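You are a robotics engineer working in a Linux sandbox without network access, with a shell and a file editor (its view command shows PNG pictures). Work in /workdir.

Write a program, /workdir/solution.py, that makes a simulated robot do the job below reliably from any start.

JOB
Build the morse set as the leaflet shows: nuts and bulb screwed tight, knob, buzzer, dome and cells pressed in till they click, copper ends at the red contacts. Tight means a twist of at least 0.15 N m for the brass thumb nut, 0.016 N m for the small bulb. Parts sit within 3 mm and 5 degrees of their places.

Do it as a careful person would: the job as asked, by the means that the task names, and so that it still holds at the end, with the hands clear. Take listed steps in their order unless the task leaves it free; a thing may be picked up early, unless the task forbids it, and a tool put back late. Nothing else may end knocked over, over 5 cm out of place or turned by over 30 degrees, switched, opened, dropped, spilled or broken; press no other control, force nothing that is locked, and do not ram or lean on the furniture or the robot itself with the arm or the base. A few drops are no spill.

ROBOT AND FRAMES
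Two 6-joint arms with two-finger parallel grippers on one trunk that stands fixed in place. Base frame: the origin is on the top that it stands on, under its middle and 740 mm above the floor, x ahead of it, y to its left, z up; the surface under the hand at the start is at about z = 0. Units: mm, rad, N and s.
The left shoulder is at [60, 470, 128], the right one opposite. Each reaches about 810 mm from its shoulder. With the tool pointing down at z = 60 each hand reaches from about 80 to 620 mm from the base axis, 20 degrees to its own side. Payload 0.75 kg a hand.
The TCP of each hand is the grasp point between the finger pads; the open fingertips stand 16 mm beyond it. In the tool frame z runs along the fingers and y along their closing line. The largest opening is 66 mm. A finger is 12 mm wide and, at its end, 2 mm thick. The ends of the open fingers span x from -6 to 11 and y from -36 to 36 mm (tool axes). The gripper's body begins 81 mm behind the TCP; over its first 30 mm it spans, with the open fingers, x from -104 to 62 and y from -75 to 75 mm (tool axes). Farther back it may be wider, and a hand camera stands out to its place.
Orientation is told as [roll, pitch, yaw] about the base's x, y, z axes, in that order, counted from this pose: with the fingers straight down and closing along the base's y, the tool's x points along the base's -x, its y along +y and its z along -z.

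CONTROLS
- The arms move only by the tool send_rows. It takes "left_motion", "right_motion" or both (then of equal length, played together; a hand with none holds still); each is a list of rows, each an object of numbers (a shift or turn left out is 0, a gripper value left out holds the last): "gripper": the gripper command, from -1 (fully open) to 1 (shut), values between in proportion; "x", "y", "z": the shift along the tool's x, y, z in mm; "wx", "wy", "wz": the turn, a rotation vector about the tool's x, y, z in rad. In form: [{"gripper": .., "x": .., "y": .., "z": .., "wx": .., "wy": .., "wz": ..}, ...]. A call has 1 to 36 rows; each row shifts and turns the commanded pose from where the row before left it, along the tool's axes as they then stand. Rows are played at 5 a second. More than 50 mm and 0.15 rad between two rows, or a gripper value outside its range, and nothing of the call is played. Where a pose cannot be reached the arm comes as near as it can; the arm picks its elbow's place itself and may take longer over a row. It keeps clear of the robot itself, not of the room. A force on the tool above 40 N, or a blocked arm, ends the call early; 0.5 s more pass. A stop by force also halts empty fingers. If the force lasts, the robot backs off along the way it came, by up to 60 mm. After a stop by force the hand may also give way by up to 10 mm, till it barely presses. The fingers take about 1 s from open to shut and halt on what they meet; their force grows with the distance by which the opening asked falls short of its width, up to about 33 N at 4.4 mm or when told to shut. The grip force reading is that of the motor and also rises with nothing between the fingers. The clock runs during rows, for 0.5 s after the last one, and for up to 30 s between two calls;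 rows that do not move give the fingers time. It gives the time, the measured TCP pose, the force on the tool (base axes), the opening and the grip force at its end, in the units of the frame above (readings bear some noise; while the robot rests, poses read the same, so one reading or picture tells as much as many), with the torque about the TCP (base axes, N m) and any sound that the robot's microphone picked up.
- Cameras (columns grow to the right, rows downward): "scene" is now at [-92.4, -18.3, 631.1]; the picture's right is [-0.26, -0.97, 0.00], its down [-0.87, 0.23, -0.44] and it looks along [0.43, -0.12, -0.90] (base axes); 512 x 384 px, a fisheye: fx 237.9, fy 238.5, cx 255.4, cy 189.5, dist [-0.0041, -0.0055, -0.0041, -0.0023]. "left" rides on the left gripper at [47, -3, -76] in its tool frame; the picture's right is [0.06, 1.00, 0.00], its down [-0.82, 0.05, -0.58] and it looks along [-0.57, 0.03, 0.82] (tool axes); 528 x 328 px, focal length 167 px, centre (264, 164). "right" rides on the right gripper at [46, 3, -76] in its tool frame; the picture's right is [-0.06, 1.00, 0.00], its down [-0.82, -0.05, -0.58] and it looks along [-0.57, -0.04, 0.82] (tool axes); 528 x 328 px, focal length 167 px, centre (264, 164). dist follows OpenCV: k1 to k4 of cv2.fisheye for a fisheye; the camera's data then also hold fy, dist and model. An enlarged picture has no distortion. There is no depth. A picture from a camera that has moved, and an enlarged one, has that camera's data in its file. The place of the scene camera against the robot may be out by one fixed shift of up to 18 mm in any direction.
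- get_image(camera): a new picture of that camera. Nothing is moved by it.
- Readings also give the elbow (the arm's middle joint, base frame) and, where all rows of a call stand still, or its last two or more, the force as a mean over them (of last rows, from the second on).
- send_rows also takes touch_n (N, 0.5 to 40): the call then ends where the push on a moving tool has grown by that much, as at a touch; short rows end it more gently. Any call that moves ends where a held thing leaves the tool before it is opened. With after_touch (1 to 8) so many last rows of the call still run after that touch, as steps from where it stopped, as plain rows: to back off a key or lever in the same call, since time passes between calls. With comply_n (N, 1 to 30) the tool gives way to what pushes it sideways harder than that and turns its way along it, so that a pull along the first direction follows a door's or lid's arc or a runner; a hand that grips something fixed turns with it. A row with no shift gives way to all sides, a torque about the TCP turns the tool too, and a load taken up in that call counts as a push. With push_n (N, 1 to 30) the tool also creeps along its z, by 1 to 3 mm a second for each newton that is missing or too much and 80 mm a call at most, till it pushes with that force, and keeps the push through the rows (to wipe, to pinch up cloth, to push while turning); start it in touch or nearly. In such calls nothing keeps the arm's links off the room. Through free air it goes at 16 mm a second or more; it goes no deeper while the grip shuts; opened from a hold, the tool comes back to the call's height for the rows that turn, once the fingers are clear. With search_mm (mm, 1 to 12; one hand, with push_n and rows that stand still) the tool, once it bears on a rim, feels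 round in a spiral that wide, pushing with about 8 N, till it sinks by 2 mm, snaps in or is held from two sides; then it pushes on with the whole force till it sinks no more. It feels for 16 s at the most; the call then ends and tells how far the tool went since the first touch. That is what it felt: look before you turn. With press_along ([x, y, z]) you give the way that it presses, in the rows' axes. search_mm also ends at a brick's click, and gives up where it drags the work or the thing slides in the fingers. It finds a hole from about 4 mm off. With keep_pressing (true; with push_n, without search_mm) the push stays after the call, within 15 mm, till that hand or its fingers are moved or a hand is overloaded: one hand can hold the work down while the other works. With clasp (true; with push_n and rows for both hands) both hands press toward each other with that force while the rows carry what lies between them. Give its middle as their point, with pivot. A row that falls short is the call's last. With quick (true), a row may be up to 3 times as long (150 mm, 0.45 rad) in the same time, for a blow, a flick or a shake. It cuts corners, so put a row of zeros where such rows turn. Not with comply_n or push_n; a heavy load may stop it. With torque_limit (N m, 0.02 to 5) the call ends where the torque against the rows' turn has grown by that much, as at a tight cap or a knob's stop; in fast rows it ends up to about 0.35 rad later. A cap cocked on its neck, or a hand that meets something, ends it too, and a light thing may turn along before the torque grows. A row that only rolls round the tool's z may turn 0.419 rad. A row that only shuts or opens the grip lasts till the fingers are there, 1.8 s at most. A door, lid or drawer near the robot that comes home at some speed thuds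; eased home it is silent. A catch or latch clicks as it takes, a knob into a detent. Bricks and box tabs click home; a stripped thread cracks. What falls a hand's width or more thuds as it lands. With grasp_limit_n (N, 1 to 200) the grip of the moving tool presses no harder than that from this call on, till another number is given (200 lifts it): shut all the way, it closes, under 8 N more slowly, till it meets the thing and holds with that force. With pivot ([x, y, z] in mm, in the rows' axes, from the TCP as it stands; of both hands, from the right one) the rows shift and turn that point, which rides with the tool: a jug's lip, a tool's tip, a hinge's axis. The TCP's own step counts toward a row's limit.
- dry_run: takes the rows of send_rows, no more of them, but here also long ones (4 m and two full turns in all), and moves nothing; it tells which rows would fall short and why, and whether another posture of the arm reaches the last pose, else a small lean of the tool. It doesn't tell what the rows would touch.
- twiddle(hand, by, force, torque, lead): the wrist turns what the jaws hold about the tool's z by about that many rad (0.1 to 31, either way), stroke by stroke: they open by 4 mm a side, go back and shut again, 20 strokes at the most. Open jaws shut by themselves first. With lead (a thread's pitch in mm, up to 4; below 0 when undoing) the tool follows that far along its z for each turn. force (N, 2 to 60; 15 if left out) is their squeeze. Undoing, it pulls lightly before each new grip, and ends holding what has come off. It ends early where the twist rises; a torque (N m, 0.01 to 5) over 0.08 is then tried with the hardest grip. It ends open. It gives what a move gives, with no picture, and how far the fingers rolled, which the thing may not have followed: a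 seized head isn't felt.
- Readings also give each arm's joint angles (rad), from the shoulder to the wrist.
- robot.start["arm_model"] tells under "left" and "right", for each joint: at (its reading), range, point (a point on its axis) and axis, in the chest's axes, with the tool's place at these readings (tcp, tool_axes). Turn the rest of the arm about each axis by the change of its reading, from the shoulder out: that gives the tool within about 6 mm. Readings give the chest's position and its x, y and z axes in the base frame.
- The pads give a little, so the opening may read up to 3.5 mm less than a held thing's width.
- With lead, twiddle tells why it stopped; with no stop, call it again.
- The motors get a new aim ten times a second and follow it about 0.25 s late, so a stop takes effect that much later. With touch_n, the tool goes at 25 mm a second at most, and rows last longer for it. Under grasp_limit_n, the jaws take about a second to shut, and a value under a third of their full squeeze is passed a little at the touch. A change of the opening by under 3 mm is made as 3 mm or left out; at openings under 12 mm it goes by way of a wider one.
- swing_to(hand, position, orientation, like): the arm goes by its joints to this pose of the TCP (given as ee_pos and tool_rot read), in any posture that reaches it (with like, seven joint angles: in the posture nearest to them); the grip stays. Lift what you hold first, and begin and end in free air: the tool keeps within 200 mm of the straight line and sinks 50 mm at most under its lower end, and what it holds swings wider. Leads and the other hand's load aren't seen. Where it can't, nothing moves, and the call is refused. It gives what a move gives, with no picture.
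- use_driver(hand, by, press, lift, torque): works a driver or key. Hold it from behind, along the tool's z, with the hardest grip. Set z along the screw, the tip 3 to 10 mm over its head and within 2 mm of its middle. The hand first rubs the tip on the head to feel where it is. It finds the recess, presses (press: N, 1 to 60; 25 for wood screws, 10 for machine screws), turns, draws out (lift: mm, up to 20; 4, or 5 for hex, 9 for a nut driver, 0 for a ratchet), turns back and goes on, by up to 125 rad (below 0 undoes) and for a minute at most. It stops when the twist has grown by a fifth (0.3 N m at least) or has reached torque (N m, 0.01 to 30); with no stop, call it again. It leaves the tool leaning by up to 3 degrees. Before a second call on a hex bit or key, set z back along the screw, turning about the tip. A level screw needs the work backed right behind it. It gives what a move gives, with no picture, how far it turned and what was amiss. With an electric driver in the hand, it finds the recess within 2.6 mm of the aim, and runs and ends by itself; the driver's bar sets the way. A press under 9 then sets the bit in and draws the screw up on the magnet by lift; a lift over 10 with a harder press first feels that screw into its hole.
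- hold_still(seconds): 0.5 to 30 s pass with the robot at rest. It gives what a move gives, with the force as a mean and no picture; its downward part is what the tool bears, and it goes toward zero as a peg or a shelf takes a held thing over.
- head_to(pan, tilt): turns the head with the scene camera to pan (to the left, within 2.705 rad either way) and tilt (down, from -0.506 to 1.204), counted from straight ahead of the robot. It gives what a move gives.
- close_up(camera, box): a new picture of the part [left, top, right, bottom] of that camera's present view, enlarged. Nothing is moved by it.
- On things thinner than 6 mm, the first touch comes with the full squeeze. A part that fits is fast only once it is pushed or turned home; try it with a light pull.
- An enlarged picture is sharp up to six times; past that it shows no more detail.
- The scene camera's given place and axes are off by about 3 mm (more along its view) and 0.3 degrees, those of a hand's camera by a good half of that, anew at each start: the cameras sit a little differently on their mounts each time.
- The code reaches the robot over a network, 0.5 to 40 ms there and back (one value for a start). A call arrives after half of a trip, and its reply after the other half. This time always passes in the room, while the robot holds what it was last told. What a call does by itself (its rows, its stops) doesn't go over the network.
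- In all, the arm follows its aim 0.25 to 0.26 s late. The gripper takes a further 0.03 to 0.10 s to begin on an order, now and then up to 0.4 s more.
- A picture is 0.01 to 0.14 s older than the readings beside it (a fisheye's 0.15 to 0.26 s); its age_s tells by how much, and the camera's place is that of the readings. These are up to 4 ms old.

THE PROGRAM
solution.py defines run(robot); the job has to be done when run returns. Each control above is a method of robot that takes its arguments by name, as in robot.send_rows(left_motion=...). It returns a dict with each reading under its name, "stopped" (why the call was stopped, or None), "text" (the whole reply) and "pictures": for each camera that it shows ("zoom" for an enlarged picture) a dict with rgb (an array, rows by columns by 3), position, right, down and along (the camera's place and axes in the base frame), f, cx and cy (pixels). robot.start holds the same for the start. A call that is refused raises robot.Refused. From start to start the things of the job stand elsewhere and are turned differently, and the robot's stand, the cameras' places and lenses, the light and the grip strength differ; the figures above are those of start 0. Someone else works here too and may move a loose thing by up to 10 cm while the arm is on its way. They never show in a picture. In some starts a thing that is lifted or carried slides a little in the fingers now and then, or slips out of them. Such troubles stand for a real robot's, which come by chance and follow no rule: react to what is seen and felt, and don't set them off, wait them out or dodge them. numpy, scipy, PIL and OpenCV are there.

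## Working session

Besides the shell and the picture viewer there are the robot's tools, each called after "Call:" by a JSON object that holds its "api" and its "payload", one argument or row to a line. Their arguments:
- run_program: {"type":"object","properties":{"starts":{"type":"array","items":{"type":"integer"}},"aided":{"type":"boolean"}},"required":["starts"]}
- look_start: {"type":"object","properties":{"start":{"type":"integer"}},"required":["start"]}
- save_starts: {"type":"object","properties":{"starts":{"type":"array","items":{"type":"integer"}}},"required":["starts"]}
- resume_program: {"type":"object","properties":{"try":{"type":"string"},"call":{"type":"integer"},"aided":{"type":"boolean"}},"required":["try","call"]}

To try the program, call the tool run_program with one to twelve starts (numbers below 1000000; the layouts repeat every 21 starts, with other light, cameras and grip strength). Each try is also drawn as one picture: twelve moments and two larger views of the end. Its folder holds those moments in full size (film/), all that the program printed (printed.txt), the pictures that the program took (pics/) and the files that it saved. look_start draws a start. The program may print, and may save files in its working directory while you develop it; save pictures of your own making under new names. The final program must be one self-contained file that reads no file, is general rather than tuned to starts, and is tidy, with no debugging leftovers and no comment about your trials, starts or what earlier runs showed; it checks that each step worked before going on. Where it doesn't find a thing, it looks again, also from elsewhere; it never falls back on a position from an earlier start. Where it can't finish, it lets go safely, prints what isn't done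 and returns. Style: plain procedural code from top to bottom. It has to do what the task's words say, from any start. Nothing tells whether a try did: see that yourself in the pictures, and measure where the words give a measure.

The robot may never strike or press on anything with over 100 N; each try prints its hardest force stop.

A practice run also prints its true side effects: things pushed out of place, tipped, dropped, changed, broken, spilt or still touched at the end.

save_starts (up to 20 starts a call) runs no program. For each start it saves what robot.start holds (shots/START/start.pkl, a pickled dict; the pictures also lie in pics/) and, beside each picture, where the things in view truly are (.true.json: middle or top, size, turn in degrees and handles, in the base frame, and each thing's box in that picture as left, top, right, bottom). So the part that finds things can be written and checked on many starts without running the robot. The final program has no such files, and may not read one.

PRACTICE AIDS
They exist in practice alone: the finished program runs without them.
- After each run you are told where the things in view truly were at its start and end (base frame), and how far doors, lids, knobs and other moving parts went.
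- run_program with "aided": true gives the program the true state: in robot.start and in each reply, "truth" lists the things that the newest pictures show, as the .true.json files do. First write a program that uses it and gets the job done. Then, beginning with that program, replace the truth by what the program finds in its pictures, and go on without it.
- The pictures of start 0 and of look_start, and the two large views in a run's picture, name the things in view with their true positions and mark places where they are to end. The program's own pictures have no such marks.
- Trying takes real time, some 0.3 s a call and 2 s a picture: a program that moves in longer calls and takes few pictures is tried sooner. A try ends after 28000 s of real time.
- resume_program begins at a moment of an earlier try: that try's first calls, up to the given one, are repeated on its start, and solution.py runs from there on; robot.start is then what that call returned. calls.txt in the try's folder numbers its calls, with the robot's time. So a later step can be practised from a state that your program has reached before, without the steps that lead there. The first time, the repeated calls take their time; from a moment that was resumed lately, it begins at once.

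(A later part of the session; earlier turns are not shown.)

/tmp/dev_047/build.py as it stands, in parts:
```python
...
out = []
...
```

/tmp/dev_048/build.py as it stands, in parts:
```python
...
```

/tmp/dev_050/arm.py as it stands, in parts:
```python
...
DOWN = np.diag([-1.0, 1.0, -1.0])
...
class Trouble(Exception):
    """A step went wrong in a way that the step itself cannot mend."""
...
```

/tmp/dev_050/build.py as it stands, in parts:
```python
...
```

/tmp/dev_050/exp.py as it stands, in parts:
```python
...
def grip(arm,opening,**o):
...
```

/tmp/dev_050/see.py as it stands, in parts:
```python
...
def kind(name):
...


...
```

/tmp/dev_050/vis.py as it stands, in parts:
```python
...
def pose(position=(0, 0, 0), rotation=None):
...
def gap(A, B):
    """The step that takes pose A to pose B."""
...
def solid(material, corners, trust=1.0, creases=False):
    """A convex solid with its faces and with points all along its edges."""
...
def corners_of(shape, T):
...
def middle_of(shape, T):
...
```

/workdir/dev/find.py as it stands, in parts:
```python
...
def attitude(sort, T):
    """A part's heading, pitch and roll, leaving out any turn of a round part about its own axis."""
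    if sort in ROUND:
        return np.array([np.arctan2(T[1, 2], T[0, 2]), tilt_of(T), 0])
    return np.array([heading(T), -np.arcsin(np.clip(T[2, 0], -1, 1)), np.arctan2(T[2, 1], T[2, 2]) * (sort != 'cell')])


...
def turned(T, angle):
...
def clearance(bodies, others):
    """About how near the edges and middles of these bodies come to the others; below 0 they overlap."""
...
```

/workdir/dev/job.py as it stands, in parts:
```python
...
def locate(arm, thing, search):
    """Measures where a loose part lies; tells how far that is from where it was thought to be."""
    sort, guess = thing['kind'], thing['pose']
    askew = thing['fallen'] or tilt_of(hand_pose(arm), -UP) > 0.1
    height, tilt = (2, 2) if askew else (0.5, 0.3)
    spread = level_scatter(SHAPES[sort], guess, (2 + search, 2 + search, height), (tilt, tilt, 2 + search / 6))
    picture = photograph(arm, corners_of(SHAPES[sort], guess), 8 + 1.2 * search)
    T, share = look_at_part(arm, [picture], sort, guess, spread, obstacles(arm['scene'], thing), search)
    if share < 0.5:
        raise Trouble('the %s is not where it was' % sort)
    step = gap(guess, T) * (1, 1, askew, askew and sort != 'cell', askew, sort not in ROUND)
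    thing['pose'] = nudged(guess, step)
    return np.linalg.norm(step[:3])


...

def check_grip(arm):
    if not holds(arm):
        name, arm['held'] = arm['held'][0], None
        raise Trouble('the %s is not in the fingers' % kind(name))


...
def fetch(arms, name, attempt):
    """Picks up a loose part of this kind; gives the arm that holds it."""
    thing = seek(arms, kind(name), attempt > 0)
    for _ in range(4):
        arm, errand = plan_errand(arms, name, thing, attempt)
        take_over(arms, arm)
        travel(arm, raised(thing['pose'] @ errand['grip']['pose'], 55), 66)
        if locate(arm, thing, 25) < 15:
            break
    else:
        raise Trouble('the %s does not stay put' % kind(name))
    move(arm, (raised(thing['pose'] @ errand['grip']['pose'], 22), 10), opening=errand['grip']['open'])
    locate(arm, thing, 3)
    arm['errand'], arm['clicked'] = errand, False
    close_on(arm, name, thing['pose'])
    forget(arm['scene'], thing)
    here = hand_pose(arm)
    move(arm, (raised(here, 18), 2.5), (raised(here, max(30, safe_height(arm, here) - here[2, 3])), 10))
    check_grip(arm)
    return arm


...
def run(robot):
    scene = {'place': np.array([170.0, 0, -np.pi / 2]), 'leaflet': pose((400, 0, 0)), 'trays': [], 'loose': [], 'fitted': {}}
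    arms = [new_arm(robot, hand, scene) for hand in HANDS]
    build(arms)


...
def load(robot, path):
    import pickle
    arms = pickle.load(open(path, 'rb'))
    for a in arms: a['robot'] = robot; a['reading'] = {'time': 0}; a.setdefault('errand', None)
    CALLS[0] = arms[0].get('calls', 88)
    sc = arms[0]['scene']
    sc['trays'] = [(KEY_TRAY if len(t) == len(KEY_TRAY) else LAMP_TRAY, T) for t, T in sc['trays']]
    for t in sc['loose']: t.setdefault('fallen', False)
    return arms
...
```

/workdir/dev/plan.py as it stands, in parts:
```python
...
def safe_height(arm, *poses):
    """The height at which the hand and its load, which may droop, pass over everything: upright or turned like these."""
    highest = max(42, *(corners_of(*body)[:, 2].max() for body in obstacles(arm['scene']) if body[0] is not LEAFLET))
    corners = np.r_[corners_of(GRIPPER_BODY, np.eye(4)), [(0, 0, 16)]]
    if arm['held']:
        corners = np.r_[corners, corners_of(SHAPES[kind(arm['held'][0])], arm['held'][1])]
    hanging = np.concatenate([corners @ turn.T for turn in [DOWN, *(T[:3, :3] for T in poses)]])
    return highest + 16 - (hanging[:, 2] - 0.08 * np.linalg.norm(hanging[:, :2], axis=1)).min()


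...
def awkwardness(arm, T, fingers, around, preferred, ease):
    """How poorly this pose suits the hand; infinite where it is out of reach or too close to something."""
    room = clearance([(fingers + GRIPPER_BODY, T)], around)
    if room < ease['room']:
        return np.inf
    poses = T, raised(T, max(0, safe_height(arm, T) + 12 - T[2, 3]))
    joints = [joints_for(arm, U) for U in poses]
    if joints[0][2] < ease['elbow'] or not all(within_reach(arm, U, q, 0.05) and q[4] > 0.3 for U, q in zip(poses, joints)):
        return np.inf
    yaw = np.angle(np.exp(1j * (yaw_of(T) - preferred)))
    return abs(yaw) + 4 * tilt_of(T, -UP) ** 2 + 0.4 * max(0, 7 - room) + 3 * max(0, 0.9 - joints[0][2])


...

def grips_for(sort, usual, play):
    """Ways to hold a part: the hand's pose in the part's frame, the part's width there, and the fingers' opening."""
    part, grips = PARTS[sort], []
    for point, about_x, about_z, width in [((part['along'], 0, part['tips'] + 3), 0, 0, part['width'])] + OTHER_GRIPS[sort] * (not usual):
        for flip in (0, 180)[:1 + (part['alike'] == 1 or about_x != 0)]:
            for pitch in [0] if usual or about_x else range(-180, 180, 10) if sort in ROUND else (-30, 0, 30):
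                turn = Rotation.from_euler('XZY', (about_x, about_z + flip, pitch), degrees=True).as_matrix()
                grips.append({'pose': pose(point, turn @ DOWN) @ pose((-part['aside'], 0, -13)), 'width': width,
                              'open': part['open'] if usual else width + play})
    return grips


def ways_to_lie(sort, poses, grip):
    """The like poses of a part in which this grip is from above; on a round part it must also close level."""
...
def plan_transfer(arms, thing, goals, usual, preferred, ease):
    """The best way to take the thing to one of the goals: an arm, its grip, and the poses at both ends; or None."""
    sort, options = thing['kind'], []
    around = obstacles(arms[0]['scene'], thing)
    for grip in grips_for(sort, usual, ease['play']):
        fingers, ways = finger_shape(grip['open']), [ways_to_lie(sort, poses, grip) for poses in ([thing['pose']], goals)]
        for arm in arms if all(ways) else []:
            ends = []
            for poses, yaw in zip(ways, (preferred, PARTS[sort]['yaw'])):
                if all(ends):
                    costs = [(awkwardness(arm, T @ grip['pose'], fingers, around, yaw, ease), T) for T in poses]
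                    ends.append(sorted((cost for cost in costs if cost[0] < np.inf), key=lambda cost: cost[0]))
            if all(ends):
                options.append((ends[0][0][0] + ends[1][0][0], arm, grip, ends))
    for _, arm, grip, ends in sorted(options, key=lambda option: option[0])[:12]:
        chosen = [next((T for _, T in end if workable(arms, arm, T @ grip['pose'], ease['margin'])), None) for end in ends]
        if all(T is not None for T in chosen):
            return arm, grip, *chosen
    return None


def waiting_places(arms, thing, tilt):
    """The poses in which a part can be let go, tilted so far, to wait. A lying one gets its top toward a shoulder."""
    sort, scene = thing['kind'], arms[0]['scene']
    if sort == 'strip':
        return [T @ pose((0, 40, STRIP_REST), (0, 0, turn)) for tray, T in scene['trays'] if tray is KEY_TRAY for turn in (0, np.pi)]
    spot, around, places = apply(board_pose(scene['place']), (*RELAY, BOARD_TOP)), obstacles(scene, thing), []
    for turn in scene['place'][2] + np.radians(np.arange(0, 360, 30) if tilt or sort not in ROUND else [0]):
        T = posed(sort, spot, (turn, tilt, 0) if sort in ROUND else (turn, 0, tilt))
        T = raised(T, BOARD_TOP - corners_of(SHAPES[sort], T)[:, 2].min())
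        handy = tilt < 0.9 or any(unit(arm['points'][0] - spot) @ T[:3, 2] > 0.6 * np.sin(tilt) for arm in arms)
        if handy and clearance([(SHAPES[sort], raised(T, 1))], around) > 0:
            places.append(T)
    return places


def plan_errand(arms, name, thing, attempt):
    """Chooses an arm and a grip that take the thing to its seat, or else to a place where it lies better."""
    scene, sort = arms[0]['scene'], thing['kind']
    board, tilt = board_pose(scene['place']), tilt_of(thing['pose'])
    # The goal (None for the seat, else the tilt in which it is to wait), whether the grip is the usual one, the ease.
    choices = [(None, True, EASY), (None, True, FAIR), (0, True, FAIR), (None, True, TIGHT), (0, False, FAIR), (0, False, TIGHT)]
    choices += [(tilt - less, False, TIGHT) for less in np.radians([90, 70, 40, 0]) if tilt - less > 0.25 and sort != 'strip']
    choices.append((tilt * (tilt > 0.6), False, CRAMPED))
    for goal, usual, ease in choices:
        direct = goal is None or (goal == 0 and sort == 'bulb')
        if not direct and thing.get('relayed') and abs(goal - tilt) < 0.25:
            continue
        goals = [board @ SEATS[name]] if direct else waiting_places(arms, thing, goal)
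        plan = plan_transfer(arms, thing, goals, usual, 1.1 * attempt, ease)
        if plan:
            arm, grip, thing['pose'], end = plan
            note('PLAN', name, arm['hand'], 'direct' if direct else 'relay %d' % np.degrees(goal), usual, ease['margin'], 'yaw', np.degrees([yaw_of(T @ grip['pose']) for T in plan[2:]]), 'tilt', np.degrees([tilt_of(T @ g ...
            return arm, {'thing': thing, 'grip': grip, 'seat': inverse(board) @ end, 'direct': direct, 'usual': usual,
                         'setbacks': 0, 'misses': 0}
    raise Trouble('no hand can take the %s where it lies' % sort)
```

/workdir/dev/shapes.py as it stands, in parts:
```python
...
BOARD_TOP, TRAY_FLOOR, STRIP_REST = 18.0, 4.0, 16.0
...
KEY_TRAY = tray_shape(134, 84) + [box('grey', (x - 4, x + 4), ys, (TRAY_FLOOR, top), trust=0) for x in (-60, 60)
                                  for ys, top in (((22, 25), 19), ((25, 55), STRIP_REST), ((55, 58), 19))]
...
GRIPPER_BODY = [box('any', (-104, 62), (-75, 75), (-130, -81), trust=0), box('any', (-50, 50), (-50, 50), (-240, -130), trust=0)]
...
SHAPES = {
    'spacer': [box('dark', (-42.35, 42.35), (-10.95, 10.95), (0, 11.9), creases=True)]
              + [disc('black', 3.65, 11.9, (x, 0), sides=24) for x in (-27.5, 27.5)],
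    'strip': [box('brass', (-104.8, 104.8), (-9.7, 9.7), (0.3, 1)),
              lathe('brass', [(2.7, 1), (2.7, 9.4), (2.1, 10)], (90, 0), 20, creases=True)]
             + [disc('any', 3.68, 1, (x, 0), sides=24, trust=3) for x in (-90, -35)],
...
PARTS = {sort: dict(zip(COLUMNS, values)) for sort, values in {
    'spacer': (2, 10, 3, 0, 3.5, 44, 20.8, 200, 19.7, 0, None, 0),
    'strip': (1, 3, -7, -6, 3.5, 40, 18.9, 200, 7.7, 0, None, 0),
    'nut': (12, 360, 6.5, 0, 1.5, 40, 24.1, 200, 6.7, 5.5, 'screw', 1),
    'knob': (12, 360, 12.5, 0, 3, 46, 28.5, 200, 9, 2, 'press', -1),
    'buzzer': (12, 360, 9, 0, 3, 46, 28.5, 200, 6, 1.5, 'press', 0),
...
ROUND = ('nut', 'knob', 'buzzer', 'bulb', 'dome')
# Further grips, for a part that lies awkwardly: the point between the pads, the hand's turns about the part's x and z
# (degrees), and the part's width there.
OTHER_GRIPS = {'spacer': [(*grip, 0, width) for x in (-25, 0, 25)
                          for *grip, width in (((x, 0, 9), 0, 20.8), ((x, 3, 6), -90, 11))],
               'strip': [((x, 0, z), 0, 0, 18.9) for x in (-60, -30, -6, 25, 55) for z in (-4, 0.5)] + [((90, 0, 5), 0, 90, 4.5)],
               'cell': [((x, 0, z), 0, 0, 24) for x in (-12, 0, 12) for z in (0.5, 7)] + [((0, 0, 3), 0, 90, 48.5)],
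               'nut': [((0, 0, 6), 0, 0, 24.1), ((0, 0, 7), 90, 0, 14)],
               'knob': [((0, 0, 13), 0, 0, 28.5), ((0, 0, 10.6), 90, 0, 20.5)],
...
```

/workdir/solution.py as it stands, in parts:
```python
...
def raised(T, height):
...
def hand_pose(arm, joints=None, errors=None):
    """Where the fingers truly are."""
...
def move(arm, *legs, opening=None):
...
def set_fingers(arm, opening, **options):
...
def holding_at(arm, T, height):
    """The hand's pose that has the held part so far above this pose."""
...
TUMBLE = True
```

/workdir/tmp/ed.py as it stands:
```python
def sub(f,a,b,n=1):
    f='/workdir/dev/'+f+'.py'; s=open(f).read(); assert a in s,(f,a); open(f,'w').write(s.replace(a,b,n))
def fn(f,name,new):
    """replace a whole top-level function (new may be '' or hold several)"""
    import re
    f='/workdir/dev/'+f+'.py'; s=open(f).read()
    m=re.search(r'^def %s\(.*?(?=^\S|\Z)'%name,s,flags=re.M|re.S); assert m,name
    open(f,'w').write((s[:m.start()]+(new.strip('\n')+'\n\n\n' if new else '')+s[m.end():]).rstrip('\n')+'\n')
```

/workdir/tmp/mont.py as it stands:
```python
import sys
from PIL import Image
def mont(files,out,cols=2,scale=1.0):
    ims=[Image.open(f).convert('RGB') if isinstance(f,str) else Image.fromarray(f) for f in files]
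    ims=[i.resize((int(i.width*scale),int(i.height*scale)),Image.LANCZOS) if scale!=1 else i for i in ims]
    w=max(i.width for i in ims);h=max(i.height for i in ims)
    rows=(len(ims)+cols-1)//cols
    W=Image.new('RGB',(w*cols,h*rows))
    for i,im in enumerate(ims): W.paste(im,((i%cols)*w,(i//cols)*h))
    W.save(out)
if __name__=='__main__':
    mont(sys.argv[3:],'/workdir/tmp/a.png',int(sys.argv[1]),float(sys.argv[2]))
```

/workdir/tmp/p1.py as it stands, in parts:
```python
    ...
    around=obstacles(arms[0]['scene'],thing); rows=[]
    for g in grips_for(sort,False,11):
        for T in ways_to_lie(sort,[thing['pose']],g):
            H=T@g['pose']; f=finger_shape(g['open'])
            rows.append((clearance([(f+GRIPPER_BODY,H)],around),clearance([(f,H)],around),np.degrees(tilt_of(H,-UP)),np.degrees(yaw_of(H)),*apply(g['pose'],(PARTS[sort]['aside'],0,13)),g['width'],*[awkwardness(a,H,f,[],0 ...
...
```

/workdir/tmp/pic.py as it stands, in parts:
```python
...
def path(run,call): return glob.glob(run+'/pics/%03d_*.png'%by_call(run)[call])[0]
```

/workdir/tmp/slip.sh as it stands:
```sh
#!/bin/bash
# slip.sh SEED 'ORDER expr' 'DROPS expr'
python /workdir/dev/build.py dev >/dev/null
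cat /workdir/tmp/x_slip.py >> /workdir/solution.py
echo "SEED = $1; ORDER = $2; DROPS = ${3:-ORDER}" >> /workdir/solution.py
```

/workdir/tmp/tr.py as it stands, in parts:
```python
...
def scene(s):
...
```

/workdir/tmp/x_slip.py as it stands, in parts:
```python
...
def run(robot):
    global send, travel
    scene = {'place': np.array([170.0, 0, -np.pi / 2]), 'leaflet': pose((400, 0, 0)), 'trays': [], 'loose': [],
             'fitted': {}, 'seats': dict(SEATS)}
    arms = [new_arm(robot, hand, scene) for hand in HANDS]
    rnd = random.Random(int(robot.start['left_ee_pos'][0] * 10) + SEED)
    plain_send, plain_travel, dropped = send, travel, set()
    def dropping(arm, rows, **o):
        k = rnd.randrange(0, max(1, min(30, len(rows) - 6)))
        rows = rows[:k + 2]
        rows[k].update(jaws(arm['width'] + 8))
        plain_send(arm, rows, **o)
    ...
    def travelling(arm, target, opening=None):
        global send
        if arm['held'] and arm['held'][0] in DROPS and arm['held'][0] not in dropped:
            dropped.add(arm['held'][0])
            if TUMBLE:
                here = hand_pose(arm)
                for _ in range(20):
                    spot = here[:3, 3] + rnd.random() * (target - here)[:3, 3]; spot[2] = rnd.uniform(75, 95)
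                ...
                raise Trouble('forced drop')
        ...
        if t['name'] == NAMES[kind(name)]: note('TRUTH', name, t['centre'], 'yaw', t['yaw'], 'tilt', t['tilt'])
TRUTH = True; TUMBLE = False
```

```bash
cd /workdir; cat > tmp/insp.py <<'EOF'
# insp.py RUN:tag:index ... -> montage of snaps
import sys,glob,re
sys.path.insert(0,'/workdir/tmp')
from mont import mont
fs=[]
for a in sys.argv[3:]:
    run,tag,k=a.split(':'); d=glob.glob('/workdir/runs/'+run)[0]
    ids=re.findall(r'snap (\d+) '+tag,open(d+'/log.txt').read())
    fs+=[d+'/snap/%03d.jpg'%int(ids[int(j)]) for j in k.split(',')]
mont(fs,'/workdir/tmp/a.png',int(sys.argv[1]),float(sys.argv[2]))
EOF
python tmp/insp.py 3 0.62 053_start3:inspect:0 053_start3:spacer:-1,-2 053_start7:inspect:2,3,4 053_start12:inspect:-1,-2 053_start14:inspect:-1; grep -B4 -A1 "held thing left" runs/053_start12/log.txt | grep "#" | cut -c1-110
```

```text
   #190 l send_rows 2  t 353.0 [153.71, 268.35, 24.95] w 39.8 F [-0.4, 2.0, -2.3]
   #191 l send_rows 3 {'grasp_limit_n': 200} t 354.5 [153.71, 268.25, 25.05] w 19.0 F [-0.4, -0.4, -0.3]
   #192 l send_rows 22  t 357.3 [154.33, 267.17, 42.29] w 0.0 F [0.7, 1.6, -0.8] stopped in row 10 (left hand)
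   #193 l swing_to 0  t 358.1 [154.54, 267.18, 42.38] w 0.0 F [0.2, -0.4, -0.4]
   #194 l swing_to 0  t 358.8 [154.54, 267.08, 42.38] w 0.0 F [0.7, -1.0, -0.8]
   #229 l send_rows 2  t 423.3 [185.31, 263.3, 30.14] w 29.9 F [0.4, 0.0, -1.2]
   #230 l send_rows 3 {'grasp_limit_n': 200} t 424.6 [185.4, 263.1, 30.22] w 18.7 F [0.6, 0.5, 1.5]
   #231 l send_rows 21  t 426.7 [186.13, 262.23, 41.24] w 0.0 F [0.9, -1.0, 0.5] stopped in row 6 (left hand):
   #232 l swing_to 0  t 427.4 [186.22, 262.32, 41.24] w 0.0 F [-0.3, 0.2, -2.4]
   #233 l swing_to 0  t 428.1 [186.23, 262.22, 41.34] w 0.0 F [0.7, -0.3, -2.5]
   #271 l send_rows 2  t 484.2 [146.58, 268.98, 23.8] w 40.1 F [-0.2, -1.1, -2.7]
   #272 l send_rows 3 {'grasp_limit_n': 200} t 485.7 [146.53, 268.76, 23.91] w 19.0 F [-0.2, -0.6, -0.8]
   #273 l send_rows 22  t 490.7 [146.58, 268.76, 76.75] w 19.0 F [0.1, 0.1, -1.2]
   #275 l swing_to 0  t 491.4 [146.76, 268.76, 76.84] w 19.0 F [-0.1, -2.7, -0.8]
   #277 l send_rows 36  t 495.3 [147.48, 268.64, 154.93] w 0.0 F [-1.1, 2.4, -0.6] stopped in row 15 (left han
   #278 l swing_to 0  t 496.0 [147.47, 269.04, 154.96] w 0.0 F [-1.5, 2.7, -3.2]
   #279 l swing_to 0  t 496.7 [147.47, 269.04, 154.96] w 0.0 F [-2.1, 2.3, -4.0]
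   #335 l send_rows 14  t 589.2 [108.4, 6.1, 42.65] w 0.3 F [0.0, -1.5, -0.5] stopped in row 14 (left hand): t
   #336 l swing_to 0  t 590.0 [108.51, 6.31, 42.67] w 0.3 F [0.0, -3.8, -0.2]
   #337 l swing_to 0  t 590.7 [108.42, 6.31, 42.67] w 0.3 F [0.2, -3.6, -2.1]
```

View /workdir/tmp/a.png

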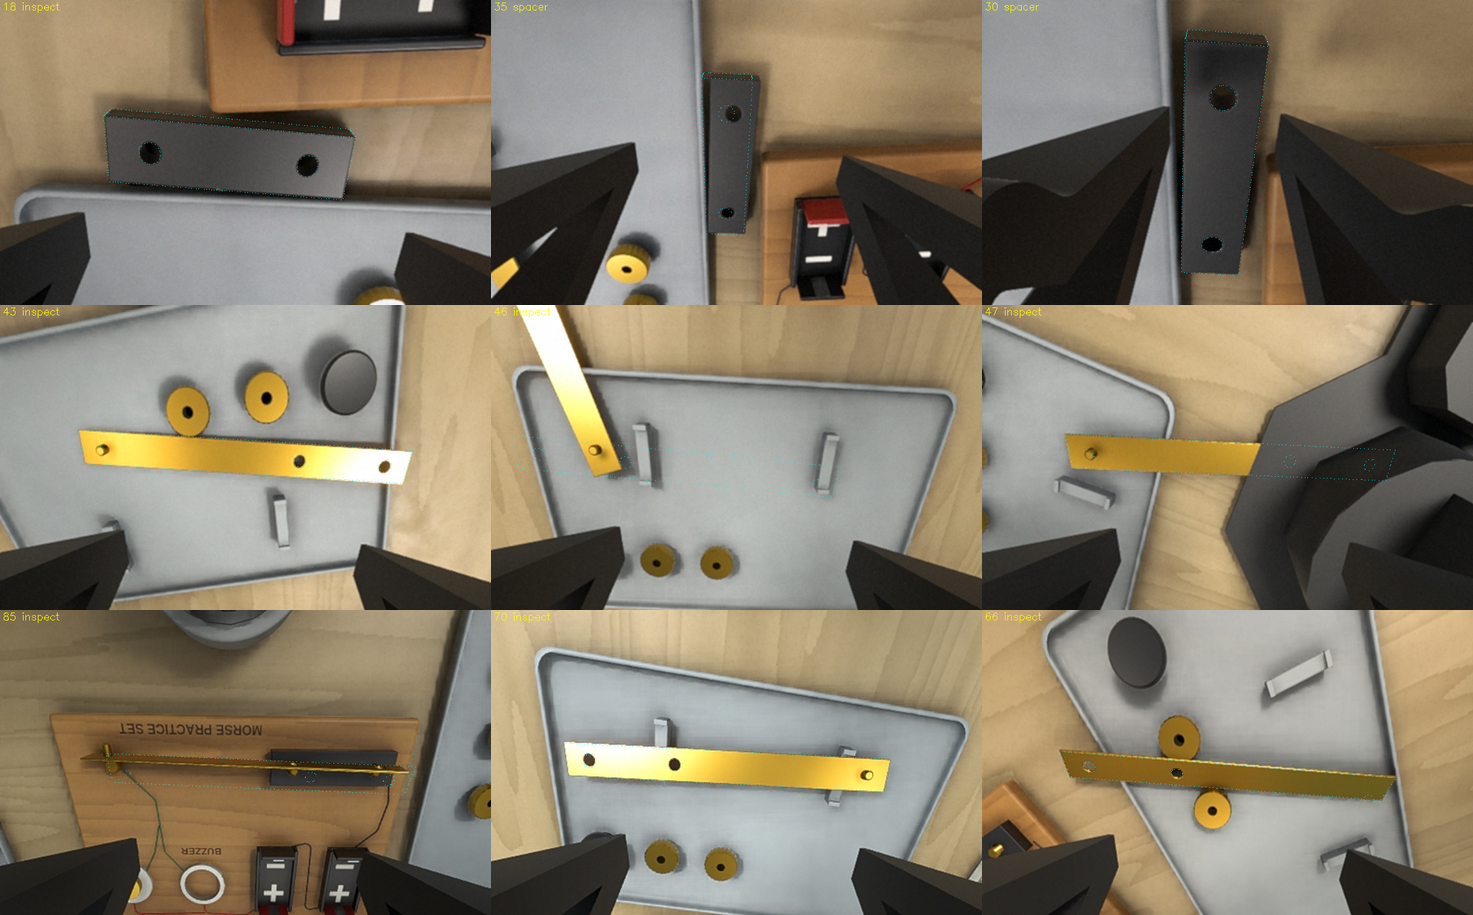

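```bash
cd /workdir && grep -A22 "PLAN strip.*90.0, 0.0, 5" runs/053_start7/log.txt | grep "PLAN\|send_rows\|error" | cut -c1-130; grep -h "PLAN strip.*90.0, 0.0, 5" runs/050*/log.txt; echo; for f in runs/04[45]*/log.txt runs/05*/log.txt; do grep -B3 "TROUBLE.*not where it was" $f | grep "^[a-z]* 0\." | awk -v f=$(dirname $f | cut -c6-) '{printf "%s %s %s | ", f,$1,$2}'; done; echo; grep -h "PLAN spacer\|INSPECT spacer" runs/051_start32/log.txt | cut -c1-100
```

```text
PLAN strip left relay 0 False 6 yaw [80.11, -88.76] tilt [4.28, 0.0] grip [90.0, 0.0, 5.0] 4.5
   #172 l send_rows 13  t 313.6 [222.76, 211.95, 79.15] w 66.0 F [0.1, -0.2, -0.8]
   #174 l send_rows 13  t 316.9 [221.85, 212.24, 45.51] w 15.8 F [-0.4, 1.5, -1.5]
   #176 l send_rows 15  t 320.5 [220.92, 211.45, 23.26] w 15.8 F [0.2, 0.2, -2.5]
  error [0.01, -0.66, 0.39]
  error [0.01, -0.66, 0.39]
   #177 l send_rows 2  t 321.4 [220.92, 211.35, 23.36] w 15.8 F [-0.2, 0.6, -2.2]
   #178 l send_rows 3 {'grasp_limit_n': 200} t 322.8 [221.02, 211.25, 23.46] w 4.6 F [0.2, 0.4, -0.6]
   #179 l send_rows 22  t 327.7 [220.64, 211.05, 92.53] w 4.6 F [0.4, -0.1, -0.1]
   #182 l send_rows 36  t 336.2 [88.42, 267.37, 92.46] w 4.6 F [1.2, -8.0, -2.3]
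   #183 l send_rows 16  t 340.0 [82.75, 269.78, 50.05] w 4.6 F [-0.3, -0.9, -4.0]
   #184 l send_rows 12  t 342.9 [82.78, 269.68, 40.37] w 4.6 F [0.2, -5.6, -4.6]
  error [-0.11, -0.45, -0.15]
   #185 l send_rows 8  t 345.0 [83.0, 269.77, 34.99] w 4.6 F [0.2, -2.1, -4.5]
  error [0.11, -0.35, -0.34]
   #186 l send_rows 2  t 346.0 [83.0, 269.77, 34.99] w 4.6 F [-1.0, -1.9, -4.1]
   #187 l send_rows 3  t 348.1 [83.0, 269.67, 34.99] w 15.6 F [0.2, 1.5, 1.5]
PLAN strip left relay 0 False 6 yaw [65.48, 89.57] tilt [11.61, 0.0] grip [90.0, 0.0, 5.0] 4.5

044_start12 board 0.265 | 044_start7 knob 0.078 | 044_start8 board 0.523 | 044_start9 buzzer 0.088 | 045_start15 buzzer 0.02 | 045_start18 nut 0.122 | 045_start19 bulb 0.0 | 045_start19 bulb 0.091 | 050_start10 spacer 0.452 | 051_start22 nut 0.0 | 051_start32 spacer 0.144 | 053_start3 spacer 0.489 | 053_start3 spacer 0.356 | 053_start3 spacer 0.413 | 
PLAN spacer left direct True 18 yaw [0.02, -86.02] tilt [0.0, 0.0] grip [0.0, 0.0, 6.0] 20.8
INSPECT spacer 0.874 [239.64, 226.53, 10.3] [178.1, -0.1, 0.26]
PLAN spacer left relay 0 False 6 yaw [-1.9, -86.04] tilt [0.0, 0.0] grip [25.0, 0.0, 9.0] 20.8
INSPECT spacer 0.954 [162.23, -38.27, 23.96] [-85.62, -0.0, 0.0]
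PLAN spacer right direct True 18 yaw [94.38, -86.04] tilt [0.0, 0.0] grip [0.0, 0.0, 6.0] 20.8
```

```bash
cd /workdir && python - <<'EOF'
import sys; sys.path.insert(0,'tmp')
from ed import *
fn('shapes', 'finger_shape', '''
def finger_shape(*openings):
    """Both fingers in the tool's frame, as they pass through these openings: wedges, and roots that only hide things."""
    wedge = [(x, y, 16) for x in (-1.1, 8.9) for y in (-0.08, 1.4)] + [(x, y, -24) for x in (-15.6, 17) for y in (4, 18.8)]
    root = [(x, y, z) for x, z, inner, outer in [(-17, -24, 4, 19), (18, -24, 4, 19), (-29, -52, 6, 27), (25, -36, 5, 26),
                                                 (32, -48, 5, 25), (32, -58, 5, 25), (20, -74, 6, 25), (-20, -74, 6, 25)]
            for y in (inner, outer)]
    return [solid(material, [(x, side * (y + opening / 2), z) for opening in openings for x, y, z in corners], trust=trust)
            for side in (-1, 1) for material, corners, trust in (('dark', wedge, 1), ('any', root, 0))]
''')
sub('shapes', """# Further grips, for a part that lies awkwardly: the point between the pads, the hand's turns about the part's x and z
# (degrees), and the part's width there.""", """# Further grips, the safer ones first, for a part that lies awkwardly: the point between the pads, the hand's turns
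# about the part's x and z (degrees), and the part's width there.""")
sub('shapes', """[(*grip, 0, width) for x in (-25, 0, 25)
                          for *grip, width in (((x, 0, 9), 0, 20.8), ((x, 3, 6), -90, 11))],
               'strip': [((x, 0, z), 0, 0, 18.9) for x in (-60, -30, -6, 25, 55) for z in (-4, 0.5)] + [((90, 0, 5), 0, 90, 4.5)],
               'cell': [((x, 0, z), 0, 0, 24) for x in (-12, 0, 12) for z in (0.5, 7)] + [((0, 0, 3), 0, 90, 48.5)],""",
"""[((x, y, z), turn, 0, width) for x in (0, -20, 20, -34, 34)
                          for y, z, turn, width in ((0, 9, 0, 20.8), (3, 6, -90, 11))],
               'strip': [((x, 0, z), 0, 0, 18.9) for z in (-4, -1.5, 0.5) for x in (-6, 25, -30, 55, -60)]
                        + [((90, 0, 5), 0, 90, 4.5)],
               'cell': [((x, 0, z), 0, 0, 24) for z in (0.5, 7) for x in (0, -12, 12)] + [((0, 0, 3), 0, 90, 48.5)],""")
fn('plan', 'grips_for', '''
def grips_for(sort, usual, play):
    """Ways to hold a part: the hand's pose in the part's frame, the part's width there, the opening, and a risk."""
    part, grips = PARTS[sort], []
    listed = [((part['along'], 0, part['tips'] + 3), 0, 0, part['width'])] + OTHER_GRIPS[sort] * (not usual)
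    for rank, (point, about_x, about_z, width) in enumerate(listed):
        for flip in (0, 180)[:1 + (part['alike'] == 1 or about_x != 0)]:
            for pitch in [0] if usual or about_x else range(-180, 180, 10) if sort in ROUND else (-30, 0, 30):
                turn = Rotation.from_euler('XZY', (about_x, about_z + flip, pitch), degrees=True).as_matrix()
                grips.append({'pose': pose(point, turn @ DOWN) @ pose((-part['aside'], 0, -13)), 'width': width,
                              'open': part['open'] if usual else width + play, 'risk': 0.2 * rank})
    return grips
''')
sub('plan', "fingers, ways = finger_shape(grip['open']), [ways_to_lie(sort, poses, grip) for poses in ([thing['pose']], goals)]",
 """fingers = finger_shape(grip['open'], grip['width'] + 2)
        ways = [ways_to_lie(sort, poses, grip) for poses in ([thing['pose']], goals)]""")
sub('plan', "options.append((ends[0][0][0] + ends[1][0][0], arm", "options.append((grip['risk'] + ends[0][0][0] + ends[1][0][0], arm")
sub('plan', """    \"\"\"How poorly this pose suits the hand; infinite where it is out of reach or too close to something.\"\"\"
    room = clearance([(fingers + GRIPPER_BODY, T)], around)
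    if room < ease['room']:
""", """    \"\"\"How poorly this pose suits the hand; infinite where it is out of reach, too cramped, or has failed twice.\"\"\"
    room = clearance([(fingers + GRIPPER_BODY, T)], around)
    misses = sum((np.abs(gap(T, U)) < (6, 6, 2, 0.3, 0.3, 0.3)).all() for U in arm['scene']['missed'])
    if room < ease['room'] or misses > 1:
""")
sub('plan', "+ 3 * max(0, 0.9 - joints[0][2])", "+ 3 * max(0, 0.9 - joints[0][2]) + 2 * misses")
sub('plan', """    corners = np.r_[corners_of(GRIPPER_BODY, np.eye(4)), [(0, 0, 16)]]
    if arm['held']:
        corners = np.r_[corners, corners_of(SHAPES[kind(arm['held'][0])], arm['held'][1])]
    hanging = np.concatenate([corners @ turn.T for turn in [DOWN, *(T[:3, :3] for T in poses)]])
    return highest + 16 - (hanging[:, 2] - 0.08 * np.linalg.norm(hanging[:, :2], axis=1)).min()
""", """    corners, droop = np.r_[corners_of(GRIPPER_BODY, np.eye(4)), [(0, 0, 16)]], 0.08
    if arm['held']:
        load = SHAPES[kind(arm['held'][0])], arm['held'][1]
        corners, droop = np.r_[corners, corners_of(*load)], max(droop, np.hypot(*middle_of(*load)[:2]) / 350)
    hanging = np.concatenate([corners @ turn.T for turn in [DOWN, *(T[:3, :3] for T in poses)]])
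    return highest + 16 - (hanging[:, 2] - droop * np.linalg.norm(hanging[:, :2], axis=1)).min()
""")
sub('plan', """        return [T @ pose((0, 40, STRIP_REST), (0, 0, turn)) for tray, T in scene['trays'] if tray is KEY_TRAY for turn in (0, np.pi)]
""", """        rests = [T @ pose((0, 40, STRIP_REST)) for tray, T in scene['trays'] if tray is KEY_TRAY]
        return [turned(T, np.pi * (T[:3, 0] @ thing['pose'][:3, 0] < 0)) for T in rests]
""")
sub('plan', """    for goal, usual, ease in choices:
""", """    if sort == 'strip' and all(np.hypot(*gap(T, thing['pose'])[1:3]) > 6 for T in waiting_places(arms, thing, 0)):
        choices.sort(key=lambda choice: choice[0] is None)  # only on its rests is the strip sure to lie level
    for goal, usual, ease in choices:
""")
sub('find', """    \"\"\"A part's heading, pitch and roll, leaving out any turn of a round part about its own axis.\"\"\"""",
 """    \"\"\"A part's heading, pitch and roll, leaving out turns about its own axis, which only the spacer shows well.\"\"\"""")
sub('find', "(sort != 'cell')])", "(sort == 'spacer')])")
sub('job', "askew and sort != 'cell', askew", "askew and sort not in ('cell', 'strip'), askew")
sub('job', """    if share < 0.5:
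        raise Trouble('the %s is not where it was' % sort)""", """    if share < 0.34:
        raise Trouble('the %s is not where it was' % sort)""")
sub('job', """    arm['errand'], arm['clicked'] = errand, False
""", """    arm['errand'], arm['clicked'] = errand, False
    arm['scene']['missed'].append(thing['pose'] @ errand['grip']['pose'])
""")
sub('job', """    check_grip(arm)
    return arm
""", """    check_grip(arm)
    arm['scene']['missed'].clear()
    return arm
""")
sub('job', """'loose': [], 'fitted': {}}""", """'loose': [],
             'fitted': {}, 'missed': []}""")
sub('job', "    for t in sc['loose']: t.setdefault", "    sc.setdefault('missed', [])\n    for t in sc['loose']: t.setdefault")
EOF
sed -i "s/'seats': dict(SEATS)/'missed': []/" tmp/x_slip.py; sed -i "s/f=finger_shape(g\['open'\])/f=finger_shape(g['open'],g['width']+2)/" tmp/p1.py
export OMP_NUM_THREADS=1; N=4 python tmp/p1.py 053_start3 spacer; N=4 python tmp/p1.py 053_start7 strip;  N=4 python tmp/p1.py 053_start14 strip; N=3 python tmp/p1.py 050_start7 strip; N=3 python tmp/p1.py 049_start5 buzzer; N=3 python tmp/p1.py 049_start8 buzzer
```

```text
spacer 0.4950551538784676 [223.7 135.4   6. ] [-2.  0.  0.]
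room fingers tilt yaw point width awk
[[ -0.8  -0.8   0.  178.1  34.    0.    9.   20.8   3.1   inf]
 [ -1.1  -1.1   0.  178.1 -20.    0.    9.   20.8   3.1   inf]
 [ -1.1  -1.1  30.  178.1  34.    0.    9.   20.8   4.2   inf]
 [ -1.1  -1.1  30.  178.1 -20.    0.    9.   20.8   4.2   inf]]
PLAN spacer left relay 0 False 2 yaw [ -1.9 -54.5] tilt [0. 0.] grip [0. 0. 9.] 20.8
3.1 s
strip 0.6423161620330368 [132.2 225.4  14.2] [-10.   2.   0.]
room fingers tilt yaw point width awk
[[  3.1   3.1  32.4  -9.7 -60.    0.    0.5  18.9   1.4   inf]
 [  2.9   2.9   2.4  80.3  90.    0.    5.    4.5   1.4   inf]
 [  2.9   2.9   2.4 -99.7  90.    0.    5.    4.5   1.7   inf]
 [  2.8   2.8  27.6  -9.7 -60.    0.    0.5  18.9   1.1   inf]]
PLAN strip left relay 0 False 6 yaw [-9.7  1.2] tilt [2.4 0. ] grip [-30.    0.    0.5] 18.9
1.6 s
strip 0.8330793786739957 [146.1 206.3  18.3] [60.  2.  0.]
room fingers tilt yaw point width awk
[[  7.5   7.5   1.5 150.5  90.    0.    5.    4.5   2.6   inf]
 [  7.    7.    1.5 -29.5  90.    0.    5.    4.5   0.5   inf]
 [  6.7   6.7  30.  -30.4  90.    0.    5.    4.5   1.6   inf]
 [  6.3   6.3  30.  149.6  90.    0.    5.    4.5   3.7   inf]]
PLAN strip left relay 0 False 6 yaw [60.5  0.1] tilt [1.5 0. ] grip [25.   0.  -1.5] 18.9
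2.1 s
strip 0.737912403415538 [155.6 129.3  23.7] [-95.  -5.   0.]
room fingers tilt yaw point width awk
[[ 9.   9.  24.9 85.2 -6.   0.  -4.  18.9  2.2  2.2]
 [ 9.   9.  24.9 85.2 -6.   0.  -4.  18.9  2.2  2.2]
 [ 8.8  8.8 24.9 85.2 -6.   0.  -1.5 18.9  2.2  2.2]]
PLAN strip left relay 0 True 6 yaw [85.2  1.2] tilt [5.1 0. ] grip [-6.  0. -4.] 18.9
0.1 s
buzzer 0.3556279032788378 [ 62.  195.8  38.9] [  6. 154.   0.]
room fingers tilt yaw point width awk
[[   8.4    8.4    4.4    6.2    0.     0.    12.    28.5    0.1    inf]
 [   8.3    8.3    5.6 -173.8    0.     0.    12.    28.5    3.1    inf]
 [   8.2    8.2    4.4 -173.8    0.     0.    12.    28.5    3.1    inf]]
PLAN buzzer left relay 64 False 2 yaw [   6.2 -114.4] tilt [44.4 45.6] grip [ 0.  0. 12.] 28.5
0.9 s
buzzer 0.9410187602043152 [ 50.5 191.4  37.1] [-40. 159.   0.]
room fingers tilt yaw point width awk
[[  9.5   9.5  10.4 -68.3   0.    0.   12.   28.5   1.3   inf]
 [  9.4   9.4  10.4 111.7   0.    0.   12.   28.5   2.1   inf]
 [  9.1   9.1  13.3 109.9   0.    0.   12.   28.5   2.1   inf]]
PLAN buzzer left relay 69 False 2 yaw [124.1  32.8] tilt [52.3 41. ] grip [ 0.  0. 12.] 28.5
1.7 s
```

```bash
cd /workdir; python - <<'EOF'
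s=open('tmp/x_slip.py').read()
s=s.replace("""            if TUMBLE:
""","""            if arm['held'][0] in PLACE:
                x, y, z, turn = PLACE[arm['held'][0]][int(robot.start['left_ee_pos'][0] * 10) % len(PLACE[arm['held'][0]])] if not WHICH else PLACE[arm['held'][0]][WHICH[round(robot.start['left_ee_pos'][0])]]
                tray = [T for t, T in scene['trays'] if t is KEY_TRAY][0]
                T = tray @ pose((x, y, z), (0, 0, np.radians(turn)))
                plain_travel(arm, holding_at(arm, T, 10)); move(arm, (holding_at(arm, T, 0), 2)); set_fingers(arm, 40); move(arm, (raised(hand_pose(arm), 30), 5)); set_fingers(arm, 0)
                raise Trouble('forced drop')
            if TUMBLE:
""").replace("TUMBLE = False","TUMBLE = False; PLACE = {}; WHICH = {}")
open('tmp/x_slip.py','w').write(s)
EOF
tmp/slip.sh 11 "['spacer','strip']" && cat >> solution.py <<'EOF'
PLACE = {'strip': [(0, 5, 14, 0), (0, 125, 10, 4), (175, 0, 10, 70), (0, 70, 15, 0)], 'spacer': [(50, -98, 3, 0), (60, -68, 6, 0), (118, -30, 6, 90), (-20, -98, 3, 0)]}
EOF
for s in 3 7 12 14 5 9; do python -c "
import re;t=open('runs/$(ls runs | grep "0[45]._start$s\$" | tail -1)/log.txt').read();print($s, re.search(r'#1 l.*',t).group(0)[:80])"; done
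```

```text
3 #1 l swing_to 0  t 0.7 [350.4, 33.0, 213.6] w 66.0 F [12.1, -16.3, 7.9]
7 #1 l swing_to 0  t 0.7 [287.6, 9.1, 217.1] w 66.0 F [-0.8, 2.5, -1.5]
12 #1 l swing_to 0  t 1.3 [287.8, -0.5, 218.2] w 66.0 F [-7.7, 16.3, -8.5]
14 #1 l swing_to 0  t 0.7 [396.3, 470.4, 277.5] w 66.0 F [1.1, -0.7, -0.5]
5 #1 l swing_to 0  t 0.7 [395.0, 469.9, 203.1] w 66.1 F [0.5, -0.1, -2.0]
9 #1 l swing_to 0  t 0.7 [395.8, 470.1, 240.1] w 66.0 F [1.2, -0.2, 0.4]
```

```bash
cd /workdir && python - <<'EOF'
s=open('tmp/x_slip.py').read()
a=s.index("                x, y, z, turn = PLACE"); b=s.index("\n",a)
s=s[:a]+"                x, y, z, turn = PLACE[arm['held'][0]][int(np.abs(np.array(WHICH) - robot.start['left_ee_pos'][2]).argmin())]"+s[b:]
open('tmp/x_slip.py','w').write(s)
EOF
tmp/slip.sh 11 "['spacer','strip']" && cat >> solution.py <<'EOF'
WHICH = [213.6, 277.5, 203.1, 240.1]
PLACE = {'strip': [(0, 5, 14, 0), (20, 118, 10, 4), (175, 0, 10, 70), (0, 70, 15, 0)], 'spacer': [(50, -98, 13, 0), (60, -68, 13, 0), (118, -30, 13, 90), (-20, -98, 16, 0)]}
EOF
```

```text
(no output)
```

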